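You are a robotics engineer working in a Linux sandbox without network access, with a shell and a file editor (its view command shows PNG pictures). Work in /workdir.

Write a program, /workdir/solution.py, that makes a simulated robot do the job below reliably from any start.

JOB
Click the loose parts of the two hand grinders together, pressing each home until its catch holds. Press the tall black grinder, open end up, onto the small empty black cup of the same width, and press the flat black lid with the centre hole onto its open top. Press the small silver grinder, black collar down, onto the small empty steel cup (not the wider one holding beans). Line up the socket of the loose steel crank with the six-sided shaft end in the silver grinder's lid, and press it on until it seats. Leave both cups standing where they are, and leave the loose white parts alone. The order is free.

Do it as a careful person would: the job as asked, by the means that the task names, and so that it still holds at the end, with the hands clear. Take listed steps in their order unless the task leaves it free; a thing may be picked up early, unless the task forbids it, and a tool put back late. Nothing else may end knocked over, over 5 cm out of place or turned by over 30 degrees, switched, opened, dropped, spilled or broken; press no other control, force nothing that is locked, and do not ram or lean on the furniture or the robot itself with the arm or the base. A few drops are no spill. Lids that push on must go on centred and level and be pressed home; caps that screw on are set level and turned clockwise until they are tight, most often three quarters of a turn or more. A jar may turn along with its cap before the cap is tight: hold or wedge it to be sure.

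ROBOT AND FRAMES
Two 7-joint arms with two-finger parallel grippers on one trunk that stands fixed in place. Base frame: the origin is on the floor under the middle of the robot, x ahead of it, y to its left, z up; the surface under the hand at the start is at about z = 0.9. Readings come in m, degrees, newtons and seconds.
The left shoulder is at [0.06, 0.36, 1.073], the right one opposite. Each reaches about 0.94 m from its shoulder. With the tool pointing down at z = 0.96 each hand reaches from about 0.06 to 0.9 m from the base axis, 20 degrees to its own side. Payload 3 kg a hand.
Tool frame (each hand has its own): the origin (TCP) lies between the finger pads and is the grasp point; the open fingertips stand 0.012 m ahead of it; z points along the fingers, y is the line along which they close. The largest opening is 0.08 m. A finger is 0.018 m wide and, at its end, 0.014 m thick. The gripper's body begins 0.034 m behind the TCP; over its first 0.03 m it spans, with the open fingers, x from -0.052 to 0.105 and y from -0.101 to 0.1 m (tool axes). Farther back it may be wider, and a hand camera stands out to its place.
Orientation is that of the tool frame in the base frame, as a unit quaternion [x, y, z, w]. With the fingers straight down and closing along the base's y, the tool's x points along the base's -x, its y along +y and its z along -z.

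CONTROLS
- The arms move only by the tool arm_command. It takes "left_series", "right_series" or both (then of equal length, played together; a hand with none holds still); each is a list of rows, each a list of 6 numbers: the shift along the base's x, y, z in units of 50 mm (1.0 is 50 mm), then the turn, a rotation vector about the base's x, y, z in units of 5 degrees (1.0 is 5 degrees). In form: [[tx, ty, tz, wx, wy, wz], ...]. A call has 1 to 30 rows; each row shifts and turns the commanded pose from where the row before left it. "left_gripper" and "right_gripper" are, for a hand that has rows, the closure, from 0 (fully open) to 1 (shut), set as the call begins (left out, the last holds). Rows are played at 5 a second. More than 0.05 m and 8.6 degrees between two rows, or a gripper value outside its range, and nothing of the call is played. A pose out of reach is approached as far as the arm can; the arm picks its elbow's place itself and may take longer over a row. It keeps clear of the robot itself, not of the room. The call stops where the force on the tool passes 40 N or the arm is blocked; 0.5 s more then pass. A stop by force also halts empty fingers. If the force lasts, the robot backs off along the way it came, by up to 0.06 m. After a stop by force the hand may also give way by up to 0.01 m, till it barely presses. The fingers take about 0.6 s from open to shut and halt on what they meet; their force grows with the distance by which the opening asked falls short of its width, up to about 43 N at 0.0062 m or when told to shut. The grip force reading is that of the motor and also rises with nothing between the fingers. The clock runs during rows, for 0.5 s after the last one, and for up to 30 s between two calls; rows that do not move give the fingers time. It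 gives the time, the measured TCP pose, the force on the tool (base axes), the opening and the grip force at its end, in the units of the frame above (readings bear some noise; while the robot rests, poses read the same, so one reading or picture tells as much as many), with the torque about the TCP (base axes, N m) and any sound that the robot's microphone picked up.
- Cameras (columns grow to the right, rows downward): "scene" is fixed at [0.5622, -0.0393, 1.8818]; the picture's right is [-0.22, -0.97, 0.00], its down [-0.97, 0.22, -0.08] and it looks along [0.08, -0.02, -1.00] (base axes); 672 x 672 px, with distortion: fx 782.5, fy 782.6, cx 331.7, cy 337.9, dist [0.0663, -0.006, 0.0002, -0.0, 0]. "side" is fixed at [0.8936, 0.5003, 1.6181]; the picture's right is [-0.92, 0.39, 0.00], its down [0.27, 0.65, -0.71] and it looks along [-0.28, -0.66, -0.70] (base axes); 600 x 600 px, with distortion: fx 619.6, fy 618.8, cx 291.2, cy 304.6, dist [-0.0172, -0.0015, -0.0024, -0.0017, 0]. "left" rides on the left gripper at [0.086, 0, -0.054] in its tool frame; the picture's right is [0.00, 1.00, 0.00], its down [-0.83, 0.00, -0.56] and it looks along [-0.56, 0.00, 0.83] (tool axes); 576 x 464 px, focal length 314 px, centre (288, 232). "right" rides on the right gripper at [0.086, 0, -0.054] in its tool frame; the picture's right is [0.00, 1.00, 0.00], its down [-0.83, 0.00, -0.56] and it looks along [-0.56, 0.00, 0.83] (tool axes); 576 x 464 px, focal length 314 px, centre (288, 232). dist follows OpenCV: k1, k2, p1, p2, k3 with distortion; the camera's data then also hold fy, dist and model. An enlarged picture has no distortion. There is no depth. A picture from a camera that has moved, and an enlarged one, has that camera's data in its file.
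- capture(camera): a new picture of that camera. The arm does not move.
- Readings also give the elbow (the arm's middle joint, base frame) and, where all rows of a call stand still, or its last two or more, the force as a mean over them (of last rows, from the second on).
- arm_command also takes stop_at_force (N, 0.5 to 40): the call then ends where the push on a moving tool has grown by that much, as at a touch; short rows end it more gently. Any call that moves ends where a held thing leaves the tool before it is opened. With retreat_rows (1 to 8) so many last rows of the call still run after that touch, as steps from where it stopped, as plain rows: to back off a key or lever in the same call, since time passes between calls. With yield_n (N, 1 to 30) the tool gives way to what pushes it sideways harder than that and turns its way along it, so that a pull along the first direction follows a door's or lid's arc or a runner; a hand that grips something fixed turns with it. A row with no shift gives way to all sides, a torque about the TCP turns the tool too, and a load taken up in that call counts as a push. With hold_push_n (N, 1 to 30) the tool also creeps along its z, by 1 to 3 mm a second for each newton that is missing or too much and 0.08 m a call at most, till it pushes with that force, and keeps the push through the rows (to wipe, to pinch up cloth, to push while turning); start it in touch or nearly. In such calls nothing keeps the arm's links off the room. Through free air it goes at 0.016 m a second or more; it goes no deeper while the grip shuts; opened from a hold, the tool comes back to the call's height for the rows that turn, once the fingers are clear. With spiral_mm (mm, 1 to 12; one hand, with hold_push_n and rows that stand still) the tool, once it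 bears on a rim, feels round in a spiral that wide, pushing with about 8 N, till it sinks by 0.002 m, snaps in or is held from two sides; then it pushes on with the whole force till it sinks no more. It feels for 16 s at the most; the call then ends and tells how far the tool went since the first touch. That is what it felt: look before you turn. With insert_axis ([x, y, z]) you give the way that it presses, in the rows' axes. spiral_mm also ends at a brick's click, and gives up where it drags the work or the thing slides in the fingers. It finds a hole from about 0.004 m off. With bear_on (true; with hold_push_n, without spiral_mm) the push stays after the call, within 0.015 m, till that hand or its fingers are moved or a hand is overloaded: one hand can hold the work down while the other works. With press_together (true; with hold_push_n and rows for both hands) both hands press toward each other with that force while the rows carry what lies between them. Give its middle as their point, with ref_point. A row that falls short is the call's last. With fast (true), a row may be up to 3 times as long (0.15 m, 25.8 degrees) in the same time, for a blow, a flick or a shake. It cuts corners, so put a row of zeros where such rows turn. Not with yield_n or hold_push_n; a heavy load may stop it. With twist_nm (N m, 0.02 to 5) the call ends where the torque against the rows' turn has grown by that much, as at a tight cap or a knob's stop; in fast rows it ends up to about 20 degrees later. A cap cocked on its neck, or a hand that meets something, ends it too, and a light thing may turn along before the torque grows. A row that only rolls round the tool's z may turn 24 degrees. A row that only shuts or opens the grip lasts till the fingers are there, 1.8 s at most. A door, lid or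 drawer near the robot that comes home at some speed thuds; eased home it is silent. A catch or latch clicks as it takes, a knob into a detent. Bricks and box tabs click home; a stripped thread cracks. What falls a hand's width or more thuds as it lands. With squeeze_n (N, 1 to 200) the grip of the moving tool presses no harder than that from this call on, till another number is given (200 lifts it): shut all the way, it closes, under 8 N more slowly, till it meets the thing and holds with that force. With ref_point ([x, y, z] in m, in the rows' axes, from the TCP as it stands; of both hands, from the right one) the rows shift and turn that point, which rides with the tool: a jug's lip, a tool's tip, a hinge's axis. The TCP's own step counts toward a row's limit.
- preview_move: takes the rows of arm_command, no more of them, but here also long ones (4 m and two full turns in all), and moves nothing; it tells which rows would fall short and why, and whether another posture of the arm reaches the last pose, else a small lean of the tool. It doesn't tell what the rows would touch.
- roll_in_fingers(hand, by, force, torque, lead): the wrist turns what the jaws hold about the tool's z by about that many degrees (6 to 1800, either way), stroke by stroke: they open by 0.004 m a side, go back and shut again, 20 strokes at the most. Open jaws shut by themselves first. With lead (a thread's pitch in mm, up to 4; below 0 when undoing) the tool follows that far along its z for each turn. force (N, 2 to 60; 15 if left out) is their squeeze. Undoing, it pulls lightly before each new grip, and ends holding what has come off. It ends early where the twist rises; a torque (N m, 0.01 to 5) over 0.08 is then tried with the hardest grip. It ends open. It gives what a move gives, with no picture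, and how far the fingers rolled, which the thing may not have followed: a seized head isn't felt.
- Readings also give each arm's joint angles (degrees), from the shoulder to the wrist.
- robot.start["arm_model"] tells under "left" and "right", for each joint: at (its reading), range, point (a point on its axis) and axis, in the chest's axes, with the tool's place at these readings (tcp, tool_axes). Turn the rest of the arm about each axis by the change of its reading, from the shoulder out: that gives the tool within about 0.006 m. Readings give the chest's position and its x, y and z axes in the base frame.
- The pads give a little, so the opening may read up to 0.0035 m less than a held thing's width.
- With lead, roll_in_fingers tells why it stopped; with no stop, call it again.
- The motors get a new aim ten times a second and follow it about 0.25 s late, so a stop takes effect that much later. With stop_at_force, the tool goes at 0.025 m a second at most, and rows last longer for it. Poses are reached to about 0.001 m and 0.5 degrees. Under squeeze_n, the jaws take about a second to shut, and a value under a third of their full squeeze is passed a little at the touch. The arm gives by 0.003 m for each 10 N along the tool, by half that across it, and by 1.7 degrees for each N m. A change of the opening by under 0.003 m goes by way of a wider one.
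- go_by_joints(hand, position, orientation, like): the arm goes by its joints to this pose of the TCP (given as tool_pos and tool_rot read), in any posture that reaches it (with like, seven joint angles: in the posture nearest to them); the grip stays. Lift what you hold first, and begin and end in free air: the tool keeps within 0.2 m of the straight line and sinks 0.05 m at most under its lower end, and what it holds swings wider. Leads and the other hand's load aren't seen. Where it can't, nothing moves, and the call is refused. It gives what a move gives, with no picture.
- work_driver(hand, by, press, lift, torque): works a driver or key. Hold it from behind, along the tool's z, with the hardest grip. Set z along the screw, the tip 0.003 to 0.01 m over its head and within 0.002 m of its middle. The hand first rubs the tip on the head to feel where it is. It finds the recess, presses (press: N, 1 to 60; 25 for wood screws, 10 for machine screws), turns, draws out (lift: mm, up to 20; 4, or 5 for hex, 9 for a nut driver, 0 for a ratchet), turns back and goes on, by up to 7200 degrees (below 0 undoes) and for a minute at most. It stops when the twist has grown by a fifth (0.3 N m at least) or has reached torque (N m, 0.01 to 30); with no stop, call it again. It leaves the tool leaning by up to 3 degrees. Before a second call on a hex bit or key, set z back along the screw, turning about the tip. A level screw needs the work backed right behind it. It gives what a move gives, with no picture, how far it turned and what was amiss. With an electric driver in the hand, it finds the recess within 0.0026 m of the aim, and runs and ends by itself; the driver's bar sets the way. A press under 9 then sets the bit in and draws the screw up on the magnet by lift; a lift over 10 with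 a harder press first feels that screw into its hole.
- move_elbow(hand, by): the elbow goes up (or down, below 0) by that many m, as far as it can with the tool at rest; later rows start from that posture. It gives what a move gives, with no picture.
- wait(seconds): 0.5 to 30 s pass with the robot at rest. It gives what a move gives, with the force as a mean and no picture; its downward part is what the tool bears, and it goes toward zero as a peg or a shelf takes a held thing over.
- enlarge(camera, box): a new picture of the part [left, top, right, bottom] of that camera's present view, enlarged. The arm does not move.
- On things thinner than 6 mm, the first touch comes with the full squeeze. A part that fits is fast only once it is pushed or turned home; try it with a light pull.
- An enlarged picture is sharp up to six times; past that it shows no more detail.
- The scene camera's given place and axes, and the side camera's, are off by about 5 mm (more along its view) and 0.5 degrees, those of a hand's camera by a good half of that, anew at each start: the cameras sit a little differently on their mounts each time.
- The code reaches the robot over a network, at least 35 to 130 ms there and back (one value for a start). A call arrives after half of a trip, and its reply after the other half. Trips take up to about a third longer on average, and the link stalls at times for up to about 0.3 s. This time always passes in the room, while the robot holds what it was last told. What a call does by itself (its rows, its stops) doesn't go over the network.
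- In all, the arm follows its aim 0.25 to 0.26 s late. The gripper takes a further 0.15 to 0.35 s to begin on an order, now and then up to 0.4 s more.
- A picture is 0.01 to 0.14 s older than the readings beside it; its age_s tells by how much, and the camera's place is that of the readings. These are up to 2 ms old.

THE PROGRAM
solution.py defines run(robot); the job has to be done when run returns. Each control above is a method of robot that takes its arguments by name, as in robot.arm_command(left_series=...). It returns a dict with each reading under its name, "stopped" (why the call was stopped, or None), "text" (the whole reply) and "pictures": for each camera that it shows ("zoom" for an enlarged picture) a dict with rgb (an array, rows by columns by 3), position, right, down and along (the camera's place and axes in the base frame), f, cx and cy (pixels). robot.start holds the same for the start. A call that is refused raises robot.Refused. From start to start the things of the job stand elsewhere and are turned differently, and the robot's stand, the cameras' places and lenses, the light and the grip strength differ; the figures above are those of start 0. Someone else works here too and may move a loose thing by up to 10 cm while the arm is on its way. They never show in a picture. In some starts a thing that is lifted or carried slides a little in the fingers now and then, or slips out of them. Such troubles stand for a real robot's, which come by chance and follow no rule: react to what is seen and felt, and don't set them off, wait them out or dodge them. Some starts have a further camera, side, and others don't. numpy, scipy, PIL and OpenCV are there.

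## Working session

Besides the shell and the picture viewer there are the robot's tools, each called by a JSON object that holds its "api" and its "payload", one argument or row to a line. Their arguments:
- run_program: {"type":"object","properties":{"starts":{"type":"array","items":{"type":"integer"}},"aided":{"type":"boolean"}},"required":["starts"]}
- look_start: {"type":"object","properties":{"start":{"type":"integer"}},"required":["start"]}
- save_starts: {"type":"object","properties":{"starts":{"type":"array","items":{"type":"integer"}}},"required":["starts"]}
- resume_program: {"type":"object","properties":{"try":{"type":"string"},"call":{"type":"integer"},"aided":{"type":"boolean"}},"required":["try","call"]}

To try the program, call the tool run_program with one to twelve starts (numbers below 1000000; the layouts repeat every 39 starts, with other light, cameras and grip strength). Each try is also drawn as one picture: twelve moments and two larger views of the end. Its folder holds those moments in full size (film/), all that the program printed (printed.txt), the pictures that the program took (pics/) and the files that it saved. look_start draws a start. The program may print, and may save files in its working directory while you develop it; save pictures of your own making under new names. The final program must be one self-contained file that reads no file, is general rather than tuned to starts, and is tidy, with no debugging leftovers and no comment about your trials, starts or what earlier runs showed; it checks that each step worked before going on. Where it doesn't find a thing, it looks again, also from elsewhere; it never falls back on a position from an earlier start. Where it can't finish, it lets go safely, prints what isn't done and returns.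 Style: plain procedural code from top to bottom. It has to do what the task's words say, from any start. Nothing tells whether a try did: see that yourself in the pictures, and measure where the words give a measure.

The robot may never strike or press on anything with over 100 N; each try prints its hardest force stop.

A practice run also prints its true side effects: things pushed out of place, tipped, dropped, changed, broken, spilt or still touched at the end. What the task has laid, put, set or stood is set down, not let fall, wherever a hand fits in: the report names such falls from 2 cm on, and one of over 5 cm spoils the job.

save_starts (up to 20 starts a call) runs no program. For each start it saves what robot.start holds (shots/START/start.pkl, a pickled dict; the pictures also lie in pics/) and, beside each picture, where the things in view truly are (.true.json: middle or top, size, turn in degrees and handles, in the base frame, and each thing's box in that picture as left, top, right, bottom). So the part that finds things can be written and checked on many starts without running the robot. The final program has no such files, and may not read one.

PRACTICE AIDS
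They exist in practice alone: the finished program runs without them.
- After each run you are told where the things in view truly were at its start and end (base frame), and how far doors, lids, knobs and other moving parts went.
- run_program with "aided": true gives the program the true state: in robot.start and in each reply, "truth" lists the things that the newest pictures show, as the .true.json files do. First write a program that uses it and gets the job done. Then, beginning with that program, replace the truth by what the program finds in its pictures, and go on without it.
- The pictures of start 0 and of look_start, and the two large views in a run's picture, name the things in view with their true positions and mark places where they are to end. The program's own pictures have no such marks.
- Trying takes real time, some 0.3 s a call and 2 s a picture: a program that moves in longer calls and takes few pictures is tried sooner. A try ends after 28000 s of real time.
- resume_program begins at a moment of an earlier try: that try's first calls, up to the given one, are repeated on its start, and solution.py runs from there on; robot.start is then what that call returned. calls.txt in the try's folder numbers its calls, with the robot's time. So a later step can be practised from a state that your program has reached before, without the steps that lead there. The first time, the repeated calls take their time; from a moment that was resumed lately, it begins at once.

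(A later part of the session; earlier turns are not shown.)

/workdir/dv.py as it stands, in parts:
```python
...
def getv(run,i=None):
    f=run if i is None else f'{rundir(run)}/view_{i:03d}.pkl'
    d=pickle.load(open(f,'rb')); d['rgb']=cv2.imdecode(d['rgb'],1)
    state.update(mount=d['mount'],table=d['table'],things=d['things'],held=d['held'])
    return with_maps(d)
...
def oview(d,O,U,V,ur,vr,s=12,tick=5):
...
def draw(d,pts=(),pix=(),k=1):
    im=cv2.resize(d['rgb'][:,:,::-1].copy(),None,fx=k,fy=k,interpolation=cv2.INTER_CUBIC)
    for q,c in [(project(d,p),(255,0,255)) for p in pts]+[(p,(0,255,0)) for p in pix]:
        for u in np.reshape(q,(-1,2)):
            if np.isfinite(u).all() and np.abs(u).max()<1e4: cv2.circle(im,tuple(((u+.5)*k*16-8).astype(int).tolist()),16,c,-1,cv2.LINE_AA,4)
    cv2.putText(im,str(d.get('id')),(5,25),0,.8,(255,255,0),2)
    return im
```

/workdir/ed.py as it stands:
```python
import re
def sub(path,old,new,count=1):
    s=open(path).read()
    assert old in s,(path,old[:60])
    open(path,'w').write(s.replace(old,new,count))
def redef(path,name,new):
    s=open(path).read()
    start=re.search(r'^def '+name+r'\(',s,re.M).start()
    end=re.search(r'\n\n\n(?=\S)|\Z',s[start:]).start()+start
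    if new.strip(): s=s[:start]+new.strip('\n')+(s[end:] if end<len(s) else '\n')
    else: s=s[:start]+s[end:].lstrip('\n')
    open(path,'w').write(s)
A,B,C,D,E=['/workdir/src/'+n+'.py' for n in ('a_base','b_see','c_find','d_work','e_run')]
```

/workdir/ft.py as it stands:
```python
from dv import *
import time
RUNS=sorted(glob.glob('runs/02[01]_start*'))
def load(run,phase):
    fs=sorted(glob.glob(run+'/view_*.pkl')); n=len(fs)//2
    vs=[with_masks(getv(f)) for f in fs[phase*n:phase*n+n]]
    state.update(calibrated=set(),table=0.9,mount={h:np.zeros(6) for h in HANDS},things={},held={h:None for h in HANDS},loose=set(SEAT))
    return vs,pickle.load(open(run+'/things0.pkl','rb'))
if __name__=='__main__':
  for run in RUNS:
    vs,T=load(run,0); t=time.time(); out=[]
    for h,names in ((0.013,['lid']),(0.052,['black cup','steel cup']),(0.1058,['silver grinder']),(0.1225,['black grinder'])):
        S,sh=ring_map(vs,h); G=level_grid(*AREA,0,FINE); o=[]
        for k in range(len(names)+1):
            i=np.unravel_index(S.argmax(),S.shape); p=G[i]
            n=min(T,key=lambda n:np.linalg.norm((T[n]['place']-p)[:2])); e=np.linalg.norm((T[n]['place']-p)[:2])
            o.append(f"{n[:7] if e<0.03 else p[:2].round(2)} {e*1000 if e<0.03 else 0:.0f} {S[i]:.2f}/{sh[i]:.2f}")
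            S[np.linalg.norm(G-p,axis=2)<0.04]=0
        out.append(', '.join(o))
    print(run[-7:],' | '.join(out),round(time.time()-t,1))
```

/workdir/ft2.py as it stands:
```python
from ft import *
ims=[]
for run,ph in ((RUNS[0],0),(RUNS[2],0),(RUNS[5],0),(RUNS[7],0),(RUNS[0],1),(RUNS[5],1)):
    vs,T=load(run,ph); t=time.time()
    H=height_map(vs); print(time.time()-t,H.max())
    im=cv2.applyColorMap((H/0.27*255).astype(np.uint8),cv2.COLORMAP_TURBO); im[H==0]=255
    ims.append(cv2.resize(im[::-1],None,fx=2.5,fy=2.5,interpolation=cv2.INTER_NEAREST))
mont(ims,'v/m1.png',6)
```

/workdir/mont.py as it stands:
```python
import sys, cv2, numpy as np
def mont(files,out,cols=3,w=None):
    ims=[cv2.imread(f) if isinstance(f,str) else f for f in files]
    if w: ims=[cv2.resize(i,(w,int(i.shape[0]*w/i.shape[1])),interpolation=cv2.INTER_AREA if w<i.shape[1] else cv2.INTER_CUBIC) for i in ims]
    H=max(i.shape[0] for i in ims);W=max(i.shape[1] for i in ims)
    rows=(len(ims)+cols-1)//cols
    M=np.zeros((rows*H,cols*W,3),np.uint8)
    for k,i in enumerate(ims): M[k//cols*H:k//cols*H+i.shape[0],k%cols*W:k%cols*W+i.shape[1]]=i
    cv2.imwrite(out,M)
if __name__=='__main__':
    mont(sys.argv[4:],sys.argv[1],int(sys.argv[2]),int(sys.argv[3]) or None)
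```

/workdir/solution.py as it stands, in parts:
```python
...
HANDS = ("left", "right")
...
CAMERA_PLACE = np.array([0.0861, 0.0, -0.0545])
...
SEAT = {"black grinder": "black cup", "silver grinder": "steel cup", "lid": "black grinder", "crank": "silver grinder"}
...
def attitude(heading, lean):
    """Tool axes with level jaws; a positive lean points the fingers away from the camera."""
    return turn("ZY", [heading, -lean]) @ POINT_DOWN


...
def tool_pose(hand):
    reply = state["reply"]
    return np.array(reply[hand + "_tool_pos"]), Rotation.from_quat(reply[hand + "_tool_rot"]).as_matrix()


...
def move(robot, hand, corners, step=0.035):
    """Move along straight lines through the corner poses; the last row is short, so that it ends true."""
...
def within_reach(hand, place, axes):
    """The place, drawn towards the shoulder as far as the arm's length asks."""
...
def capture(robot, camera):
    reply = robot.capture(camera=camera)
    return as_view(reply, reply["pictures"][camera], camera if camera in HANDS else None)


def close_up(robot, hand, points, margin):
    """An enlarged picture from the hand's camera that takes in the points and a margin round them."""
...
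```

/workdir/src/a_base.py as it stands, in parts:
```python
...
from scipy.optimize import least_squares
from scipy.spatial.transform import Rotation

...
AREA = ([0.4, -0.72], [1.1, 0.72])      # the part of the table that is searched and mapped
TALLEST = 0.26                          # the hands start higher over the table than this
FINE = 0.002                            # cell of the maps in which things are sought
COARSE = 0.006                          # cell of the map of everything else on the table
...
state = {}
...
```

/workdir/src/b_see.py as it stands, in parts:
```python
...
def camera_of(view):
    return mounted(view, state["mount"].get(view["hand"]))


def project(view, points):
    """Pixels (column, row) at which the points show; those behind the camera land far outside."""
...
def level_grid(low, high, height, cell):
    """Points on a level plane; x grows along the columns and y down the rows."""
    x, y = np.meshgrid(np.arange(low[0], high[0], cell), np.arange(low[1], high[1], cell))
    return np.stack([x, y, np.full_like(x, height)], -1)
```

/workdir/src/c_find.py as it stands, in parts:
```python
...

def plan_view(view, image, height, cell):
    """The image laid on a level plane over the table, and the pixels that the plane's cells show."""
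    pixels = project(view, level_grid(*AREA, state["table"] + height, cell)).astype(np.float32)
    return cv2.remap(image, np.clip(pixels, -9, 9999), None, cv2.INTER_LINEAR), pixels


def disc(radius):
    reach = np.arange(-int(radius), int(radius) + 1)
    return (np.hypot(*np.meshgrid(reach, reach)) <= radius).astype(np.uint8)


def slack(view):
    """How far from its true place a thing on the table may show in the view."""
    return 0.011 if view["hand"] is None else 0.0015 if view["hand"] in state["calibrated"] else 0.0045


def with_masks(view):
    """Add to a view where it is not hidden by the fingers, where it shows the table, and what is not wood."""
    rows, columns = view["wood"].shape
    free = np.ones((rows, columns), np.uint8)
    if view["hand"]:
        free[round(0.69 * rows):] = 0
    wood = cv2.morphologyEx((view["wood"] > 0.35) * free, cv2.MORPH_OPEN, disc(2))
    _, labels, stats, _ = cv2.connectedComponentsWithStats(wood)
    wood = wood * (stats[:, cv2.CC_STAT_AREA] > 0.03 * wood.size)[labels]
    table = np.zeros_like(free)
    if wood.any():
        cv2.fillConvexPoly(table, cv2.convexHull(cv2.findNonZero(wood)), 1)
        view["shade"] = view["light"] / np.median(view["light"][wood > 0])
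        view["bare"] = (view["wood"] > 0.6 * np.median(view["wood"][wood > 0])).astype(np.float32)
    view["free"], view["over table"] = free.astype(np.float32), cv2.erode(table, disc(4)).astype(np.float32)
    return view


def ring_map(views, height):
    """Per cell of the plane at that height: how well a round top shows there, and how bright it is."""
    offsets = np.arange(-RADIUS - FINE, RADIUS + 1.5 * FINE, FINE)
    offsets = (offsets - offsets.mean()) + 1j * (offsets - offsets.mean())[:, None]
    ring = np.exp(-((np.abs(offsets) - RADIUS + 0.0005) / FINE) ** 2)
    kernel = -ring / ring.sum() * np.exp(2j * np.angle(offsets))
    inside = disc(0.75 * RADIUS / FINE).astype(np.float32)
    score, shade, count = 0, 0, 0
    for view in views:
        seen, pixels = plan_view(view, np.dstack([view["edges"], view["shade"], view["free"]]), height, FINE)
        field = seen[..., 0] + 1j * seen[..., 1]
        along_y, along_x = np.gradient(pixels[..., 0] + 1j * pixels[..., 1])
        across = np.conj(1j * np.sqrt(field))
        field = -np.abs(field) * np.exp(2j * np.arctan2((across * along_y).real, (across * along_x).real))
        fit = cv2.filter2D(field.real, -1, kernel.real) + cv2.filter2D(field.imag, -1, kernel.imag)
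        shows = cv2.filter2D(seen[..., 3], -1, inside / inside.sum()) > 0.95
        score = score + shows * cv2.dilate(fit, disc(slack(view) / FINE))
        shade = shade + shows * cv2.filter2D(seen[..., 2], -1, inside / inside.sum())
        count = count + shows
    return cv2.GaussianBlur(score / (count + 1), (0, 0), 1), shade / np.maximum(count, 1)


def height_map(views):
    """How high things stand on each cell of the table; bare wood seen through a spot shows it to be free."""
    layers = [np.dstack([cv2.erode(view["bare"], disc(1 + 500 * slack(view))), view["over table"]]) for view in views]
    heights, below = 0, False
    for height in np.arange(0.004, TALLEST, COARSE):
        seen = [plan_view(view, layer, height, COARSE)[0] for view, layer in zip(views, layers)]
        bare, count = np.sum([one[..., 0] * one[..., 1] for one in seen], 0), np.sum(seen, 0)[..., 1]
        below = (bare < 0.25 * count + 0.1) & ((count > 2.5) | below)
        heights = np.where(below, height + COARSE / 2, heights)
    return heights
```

View /workdir/v/m1.png

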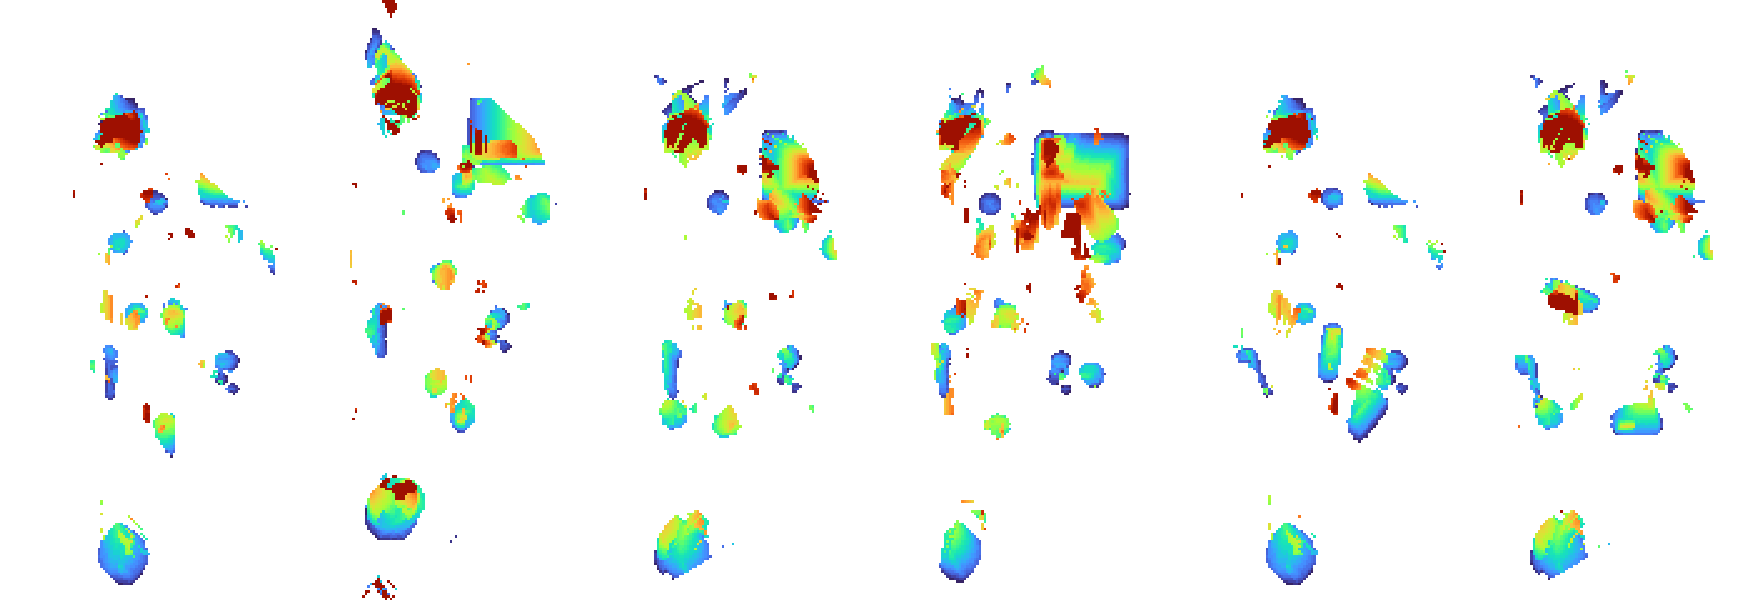

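```bash
cd /workdir; python3 - <<'EOF'
from ed import *
sub(A,'from scipy.spatial.transform','from scipy.spatial import ConvexHull\nfrom scipy.spatial.transform')
redef(C,'with_masks','''
def with_masks(view):
    """Add to a view where the fingers leave it free, where it shows bare wood, and its brightness against the wood's."""
    rows, columns = view["wood"].shape
    view["free"] = np.ones((rows, columns), np.float32)
    if view["hand"]:
        view["free"][round(0.69 * rows):, np.abs(np.arange(columns) - view["cx"]) > 0.19 * columns] = 0
    wood = view["wood"] * view["free"] > 0.35
    if wood.mean() < 0.02:
        return None
    view["bare"] = view["free"] * (view["wood"] > 0.55 * np.median(view["wood"][wood]))
    view["shade"] = view["light"] / np.median(view["light"][wood])
    return view


def table_outline(views):
    """The sides of the table's top as far as it has been seen, as rows (outward normal, offset)."""
    wide = (np.subtract(AREA[0], 0.2), np.add(AREA[1], 0.4))
    cells = level_grid(*wide, state["table"], COARSE)
    bare, free = np.sum([lay(view, np.dstack([view["bare"], view["free"]]), cells) for view in views], 0).transpose(2, 0, 1)
    wood = ndimage.binary_opening((bare > 0.6 * free) & (bare > 1.5), disc(3))
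    return ConvexHull(cells[wood][:, :2]).equations


def from_edge(places):
    """How far inside the table's outline the places are."""
    return -(places[..., :2] @ state["outline"][:, :2].T + state["outline"][:, 2]).max(-1)
''')
redef(C,'plan_view','''
def lay(view, image, cells):
    """What the image shows at each cell of a grid; zero where it is out of view."""
    return cv2.remap(image, np.clip(project(view, cells), -9, 9999).astype(np.float32), None, cv2.INTER_LINEAR)
''')
sub(C,'''        seen, pixels = plan_view(view, np.dstack([view["edges"], view["shade"], view["free"]]), height, FINE)
''','''        seen = lay(view, np.dstack([view["edges"], view["shade"], view["free"]]), cells)
''')
sub(C,"np.gradient(pixels[..., 0] + 1j * pixels[..., 1])","np.gradient((project(view, cells) @ [1, 1j]).astype(np.complex64))")
sub(C,"    score, shade, count = 0, 0, 0\n","    cells = level_grid(*AREA, state[\"table\"] + height, FINE)\n    score, shade, count = 0, 0, 0\n")
redef(C,'height_map','''
def height_map(views):
    """How high things stand on each cell of the table; bare wood seen through a spot shows it to be free."""
    masks = [cv2.erode(np.dstack([view["bare"], view["free"]]), disc(1 + 400 * slack(view))) for view in views]
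    heights, solid = np.arange(COARSE / 2, TALLEST, COARSE), [False]
    for height in heights:
        cells = level_grid(*AREA, state["table"] + height, COARSE)
        votes = 0
        for view, mask in zip(views, masks):
            eye = camera_of(view)[0]
            behind = eye + (cells - eye) * (eye[2] - state["table"]) / (eye[2] - cells[0, 0, 2])
            votes = votes + lay(view, mask, cells) * (from_edge(behind) > 0.01)[..., None]
        solid.append((votes[..., 0] < 0.2 * votes[..., 1] + 0.1) & ((votes[..., 1] > 1.5) | solid[-1]))
    solid, low = np.array(solid[1:]), (heights < 0.06)[:, None, None]
    solid = ndimage.binary_propagation(solid & low, mask=solid & low | ndimage.binary_opening(solid, np.ones((1, 3, 3))))
    return (solid * (heights[:, None, None] + COARSE / 2)).max(0)
''')
sub('ft.py',"    return vs,","    state['outline']=table_outline(vs)\n    return vs,")
EOF
python3 ft2.py; python3 -c "
from ft import *
load(RUNS[0],0); print(state['outline'])"
```

```text
2.5770936012268066 0.25800000000000006
2.6652138233184814 0.25800000000000006
2.65817928314209 0.25800000000000006
3.004451274871826 0.25800000000000006
2.487779378890991 0.25800000000000006
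2.4129350185394287 0.25800000000000006
[[-1.     -0.01    0.5588]
 [-1.      0.      0.56  ]
 [-0.9997  0.0244  0.5485]
 [-0.4472  0.8944 -0.3918]
 [-0.8944  0.4472  0.1878]
 [ 1.     -0.     -1.226 ]
 [ 0.7421  0.6703 -1.0767]
 [ 0.957  -0.29   -1.2052]
 [ 0.8944 -0.4472 -1.1806]
 [ 0.2545 -0.9671 -0.9602]
 [ 0.4472 -0.8944 -1.0867]
 [ 0.8944  0.4472 -1.1815]
 [ 0.9545  0.2983 -1.2054]
 [ 0.1305  0.9915 -0.7999]
 [ 0.4472  0.8944 -0.9892]
 [ 0.     -1.     -0.776 ]
 [-0.1075 -0.9942 -0.6836]
 [-0.8944 -0.4472  0.186 ]
 [-0.4472 -0.8944 -0.4061]
 [-0.7071 -0.7071 -0.1146]]
```

View /workdir/v/m1.png

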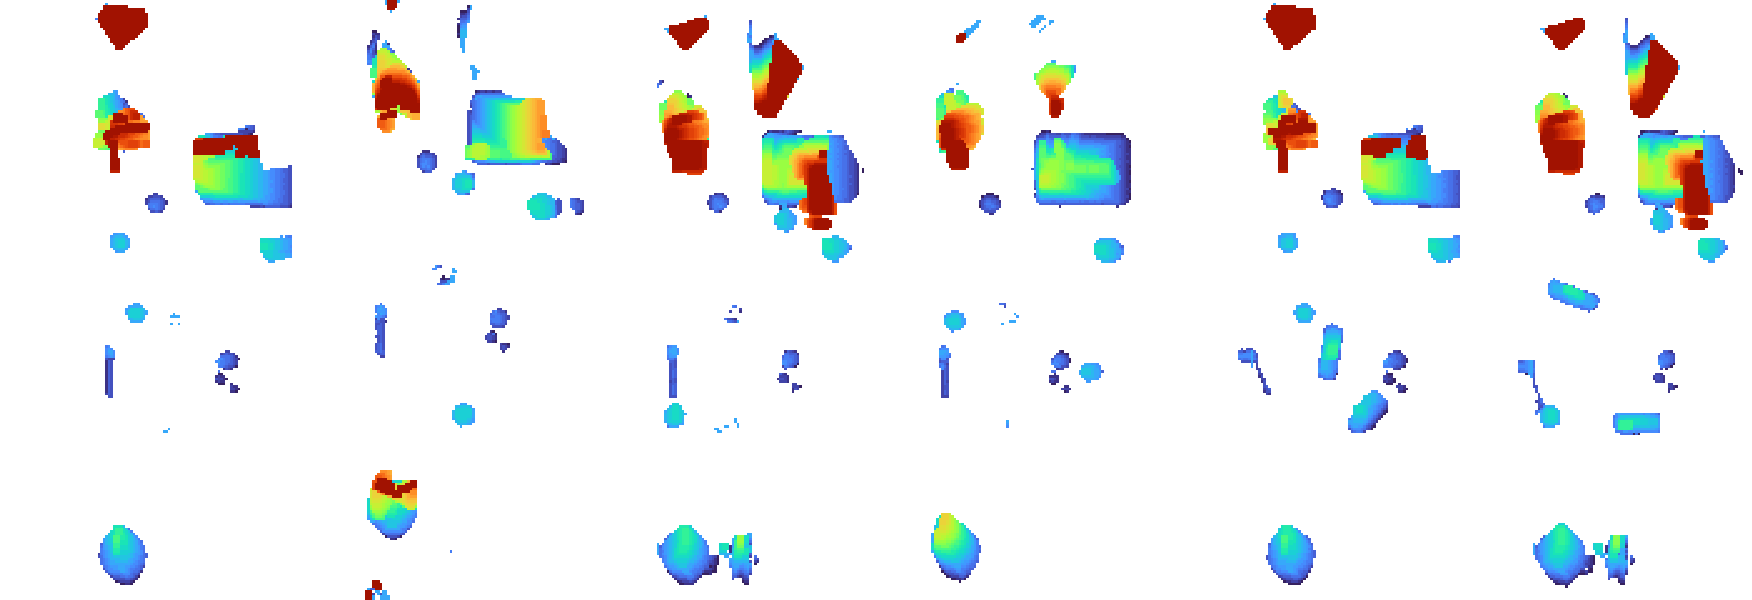

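```bash
cd /workdir; python3 - <<'EOF'
from ed import *
redef(C,'height_map','''
def hidden_spots(views):
    """The spots over the table through which no view sees bare wood, as far as they rest on the table."""
    masks = [cv2.erode(np.dstack([view["bare"], view["free"]]), disc(1 + 400 * slack(view))) for view in views]
    heights = state["table"] + np.arange(COARSE / 2, TALLEST, COARSE)
    spots, hidden = np.array([level_grid(*AREA, height, COARSE) for height in heights]), [False]
    for cells in spots:
        bare, seen = np.sum([lay(view, mask, cells) * over_table(view, cells)[..., None]
                             for view, mask in zip(views, masks)], 0).transpose(2, 0, 1)
        hidden.append((bare < 0.2 * seen + 0.1) & ((seen > 1.5) | hidden[-1]))
    hidden = np.array(hidden[1:])
    low = hidden & (spots[..., 2] < state["table"] + 0.06)
    return spots[ndimage.binary_propagation(low, mask=low | ndimage.binary_opening(hidden, np.ones((1, 3, 3))))]


def over_table(view, spots):
    """Whether the view has the table behind the spots."""
    eye = camera_of(view)[0]
    return from_edge(eye + (spots - eye) * (eye[2] - state["table"]) / (eye[2] - spots[..., 2:])) > 0.01


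def height_map(views):
    """How high things stand on each cell: at most as high as is hidden, and about as high as the views prove.

    What hides the wood on a line of sight is at least as high as the lowest hidden spot on that line.
    """
    spots = hidden_spots(views)
    heights, proven = spots[:, 2] - state["table"], np.zeros(len(spots))
    for view in views:
        size = np.array(view["bare"].shape) - 1
        pixels = tuple(np.clip(project(view, spots)[:, ::-1].round(), 0, size).astype(int).T)
        lowest = np.full(view["bare"].shape, TALLEST, np.float32)
        np.minimum.at(lowest, pixels, heights)
        thing = cv2.erode(view["free"] - view["bare"], disc(2), borderValue=0)
        proven = np.maximum(proven, (cv2.erode(lowest, disc(5)) * thing)[pixels] * over_table(view, spots))
    most, least = np.zeros((2, *level_grid(*AREA, 0, COARSE).shape[:2]), np.float32)
    cells = tuple(((spots[:, :2] - AREA[0]) / COARSE).round().astype(int).T[::-1])
    np.maximum.at(most, cells, heights + COARSE / 2)
    np.maximum.at(least, cells, proven)
    return np.minimum(most, 1.15 * cv2.dilate(least, disc(0.025 / COARSE)) + 0.025)
''')
EOF
sed -i 's/print(time.time()-t,H.max())/G=level_grid(*AREA,0,COARSE); g=T["black grinder"]["place"]; d=np.linalg.norm(G[...,:2]-g[:2]-[-0.111,0.445],axis=2); print(round(time.time()-t,1),np.percentile(H[d<0.045],[0,10,50,100]))/' ft2.py; python3 ft2.py
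```

```text
3.1 [0.15  0.21  0.24  0.258]
3.0 [0.132  0.1733 0.1872 0.2078]
2.7 [0.186  0.204  0.2354 0.2562]
2.8 [0.192  0.198  0.2283 0.2286]
2.5 [0.15   0.2106 0.2423 0.2492]
2.3 [0.186  0.204  0.2354 0.2562]
```

View /workdir/v/m1.png

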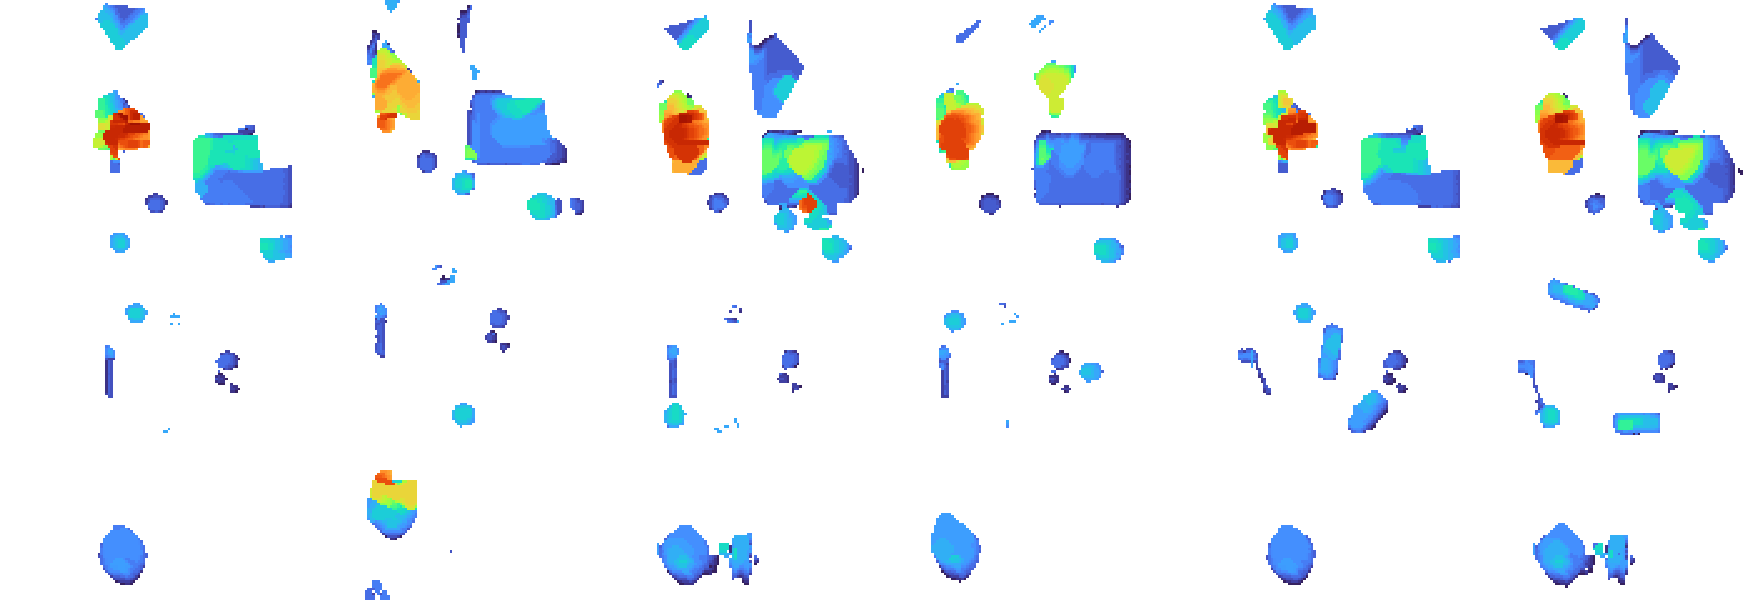

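```bash
cd /workdir; tail -3 runs/021_start11/calls.txt | cut -c1-150; python3 - <<'EOF'
from dv import *
for s in ('020_start0','021_start1','021_start7','021_start11','021_start12','021_start14','021_start16'):
    fs=sorted(glob.glob(f'runs/{s}/view_*.pkl')); seen={}
    for f in fs[len(fs)//2:]:
        for t in pickle.load(open(f,'rb'))['truth']:
            if 'crank' in t['name']: seen[t['name'][-6:]]={k:t[k] for k in t if k in('centre','yaw','tilt','axis','pivot','now')}
    print(s,seen)
EOF
cat > src/x_t6.py <<'EOF'
def run(robot):
    state.update(reply=robot.start,mount={h:np.zeros(6) for h in HANDS},table=0.9,things={},held={h:None for h in HANDS},clicks=0,clutter=np.zeros((0,4)),calibrated=set(),loose=set(SEAT),tables=[],n=100)
    state['aim']={h:tool_pose(h) for h in HANDS}
    state['lens']={h:robot.capture(camera=h)['pictures'][h] for h in HANDS}
    for h,spot,m in (('right',[0.57,-0.195,0.91],0.07),('right',[0.659,0.01,0.924],0.07),('right',[0.845,-0.295,0.924],0.07)):
        spot=np.array(spot)
        for hd,lean in ((0,-15),(90,0),(170,-15)):
            axes=attitude(hd,lean); sight=axes@[-np.sin(np.radians(20)),0,np.cos(np.radians(20))]
            move(robot,h,[(within_reach(h,spot-0.2*sight-axes@CAMERA_PLACE,axes),axes)])
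            close_up(robot,h,spot,m)
    print(' '*3000)
EOF
sh build.sh; cat build.sh; cat src/x_t6.py >> solution.py
```

```text
76 154.0 s arm_command
77 154.1 s capture
78 160.2 s arm_command
020_start0 {'k knob': {'centre': [0.587, -0.134, 0.911], 'axis': [-0.99, -0.17, 0.01], 'pivot': [0.606, -0.131, 0.911], 'now': -14.4}, 'handle': {'centre': [0.625, -0.175, 0.909], 'yaw': 100.0, 'tilt': 89}}
021_start1 {'k knob': {'centre': [0.605, -0.091, 0.911], 'axis': [-1.0, 0.06, 0.01], 'pivot': [0.624, -0.092, 0.911], 'now': -11.2}, 'handle': {'centre': [0.633, -0.139, 0.909], 'yaw': 86.0, 'tilt': 89}}
021_start7 {'k knob': {'centre': [0.633, -0.075, 0.911], 'axis': [-1.0, 0.07, 0.01], 'pivot': [0.652, -0.077, 0.911], 'now': -16.2}, 'handle': {'centre': [0.66, -0.124, 0.909], 'yaw': 86.0, 'tilt': 89}}
021_start11 {'handle': {'centre': [0.586, -0.209, 0.909], 'yaw': 92.0, 'tilt': 89}, 'k knob': {'centre': [0.554, -0.164, 0.911], 'axis': [-1.0, -0.04, 0.01], 'pivot': [0.573, -0.163, 0.911], 'now': -14.0}}
021_start12 {'handle': {'centre': [0.532, -0.153, 0.909], 'yaw': 94.0, 'tilt': 89}, 'k knob': {'centre': [0.498, -0.108, 0.911], 'axis': [-1.0, -0.07, 0.01], 'pivot': [0.517, -0.107, 0.911], 'now': -12.9}}
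021_start14 {'k knob': {'centre': [0.617, -0.091, 0.911], 'axis': [-0.89, 0.46, 0.01], 'pivot': [0.634, -0.1, 0.911], 'now': -27.8}, 'handle': {'centre': [0.622, -0.146, 0.909], 'yaw': 63.0, 'tilt': 89}}
021_start16 {'k knob': {'centre': [0.67, -0.103, 0.911], 'axis': [0.98, 0.2, 0.01], 'pivot': [0.652, -0.107, 0.911], 'now': -32.0}, 'handle': {'centre': [0.65, -0.154, 0.909], 'yaw': 102.0, 'tilt': 89}}
cd /workdir/src; cat a_base.py b_see.py d_work.py dbg.py x_aid.py > ../solution.py; python3 -m pyflakes ../solution.py 2>/dev/null; python3 -c "import ast;ast.parse(open('../solution.py').read())"
```

{"api": "resume_program", "payload": {
  "try": "021_start11",
  "call": 78,
  "aided": true
}}

```text
start 11: the program ran to its end; ended at 196 s after 20 calls; force stops 0; side effects: grinder tipped; grinder crank tipped; tall grinder tipped; grinder crank was dropped, not set down; tall grinder lid was dropped, not set down; picture: runs/022_start11/film.png
truly, at the start (base frame, m): tall grinder catch cup middle [0.884, 0.183, 0.926], turned -16.0 degrees; tall coffee grinder middle [0.76, -0.04, 0.973], turned 90.0 degrees; small grinder catch cup middle [0.615, -0.284, 0.926], turned -78.0 degrees; small grinder lid middle [0.74, -0.3, 1.0], turned 90.0 degrees; small coffee grinder middle [0.74, -0.3, 0.961], turned 90.0 degrees; plunger middle [0.649, 0.405, 1.023], turned 110.0 degrees; small grinder crank handle middle [0.61, -0.181, 0.902], turned 90.0 degrees; small grinder crank knob middle [0.61, -0.13, 0.923], turned to -0.0 degrees (shut 0.0, open 360.0); glass succulent planter middle [0.64, -0.61, 0.942], turned 90.0 degrees; coffee press middle [0.64, 0.43, 0.986], turned 110.0 degrees; tall grinder lid middle [0.72, 0.23, 0.906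], turned 90.0 degrees
truly, at the end (base frame, m): tall grinder catch cup middle [0.884, 0.183, 0.926], turned -16.0 degrees; tall coffee grinder middle [0.659, 0.01, 0.924], turned 69.0 degrees; small grinder catch cup middle [0.615, -0.284, 0.926], turned -78.0 degrees; small coffee grinder middle [0.827, -0.298, 0.924], turned 91.0 degrees; small grinder lid middle [0.866, -0.297, 0.924], turned 91.0 degrees; small grinder click washer middle [0.875, -0.192, 0.902], turned 105.0 degrees; small grinder adjustment nut middle [0.905, -0.212, 0.903], turned 130.0 degrees; small grinder ring burr middle [0.893, -0.146, 0.907], turned -12.0 degrees; small grinder cone burr middle [0.893, -0.146, 0.908], turned 110.0 degrees; small grinder crank handle middle [0.586, -0.209, 0.909], turned 92.0 degrees; small grinder crank knob middle [0.554, -0.164, 0.911], turned to -14.0 degrees (shut 0.0, open 360.0); tall grinder adjustment nut middle [0.724, -0.014, 0.923], turned 69.0 degrees; plunger middle [0.649, 0.405, 1.023], turned 110.0 degrees; tall grinder shaft middle [0.673, 0.004, 0.924], turned to -0.0 degrees (shut 0.0, open 360.0); glass succulent planter middle [0.64, -0.61, 0.942], turned 90.0 degrees; coffee press middle [0.64, 0.43, 0.986], turned 110.0 degrees
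truly, parts that move: small grinder crank knob turns from 0 (shut) to 360 (open) degrees: -0 at the start, -14 to 0.1 on the way, -14 at the end; tall grinder shaft turns from 0 (shut) to 360 (open) degrees: -0 at the start, -0 to -0 on the way, -0 at the end; kitchen scale tare button slides from 0 (shut) to 2 (open) mm: -0 at the start, -0 to -0 on the way, -0 at the end; small grinder shaft turns from 0 (shut) to 360 (open) degrees: 0 at the start, 0 to 0 on the way, 0 at the end
```

```bash
cd /workdir; python3 - <<'EOF'
from dv import *
ims=[]
for i in (101,102,103):
    d=getv('022_start11',i)
    X=np.array([np.cos(np.radians(92)),np.sin(np.radians(92)),0]); Z=np.array([-X[1],X[0],0])
    O=np.array([0.586,-0.209,0.911])-0.049*X+0.0035*Z
    ims.append(oview(d,O,X,Z,(-15,118),(-22,52),s=4,tick=10))
ims+= [cv2.resize(draw(getv('022_start11',i)),(532,428)) for i in (104,105,106,107,108,109)]
mont(ims,'v/m1.png',3)
EOF
```

```text
(no output)
```

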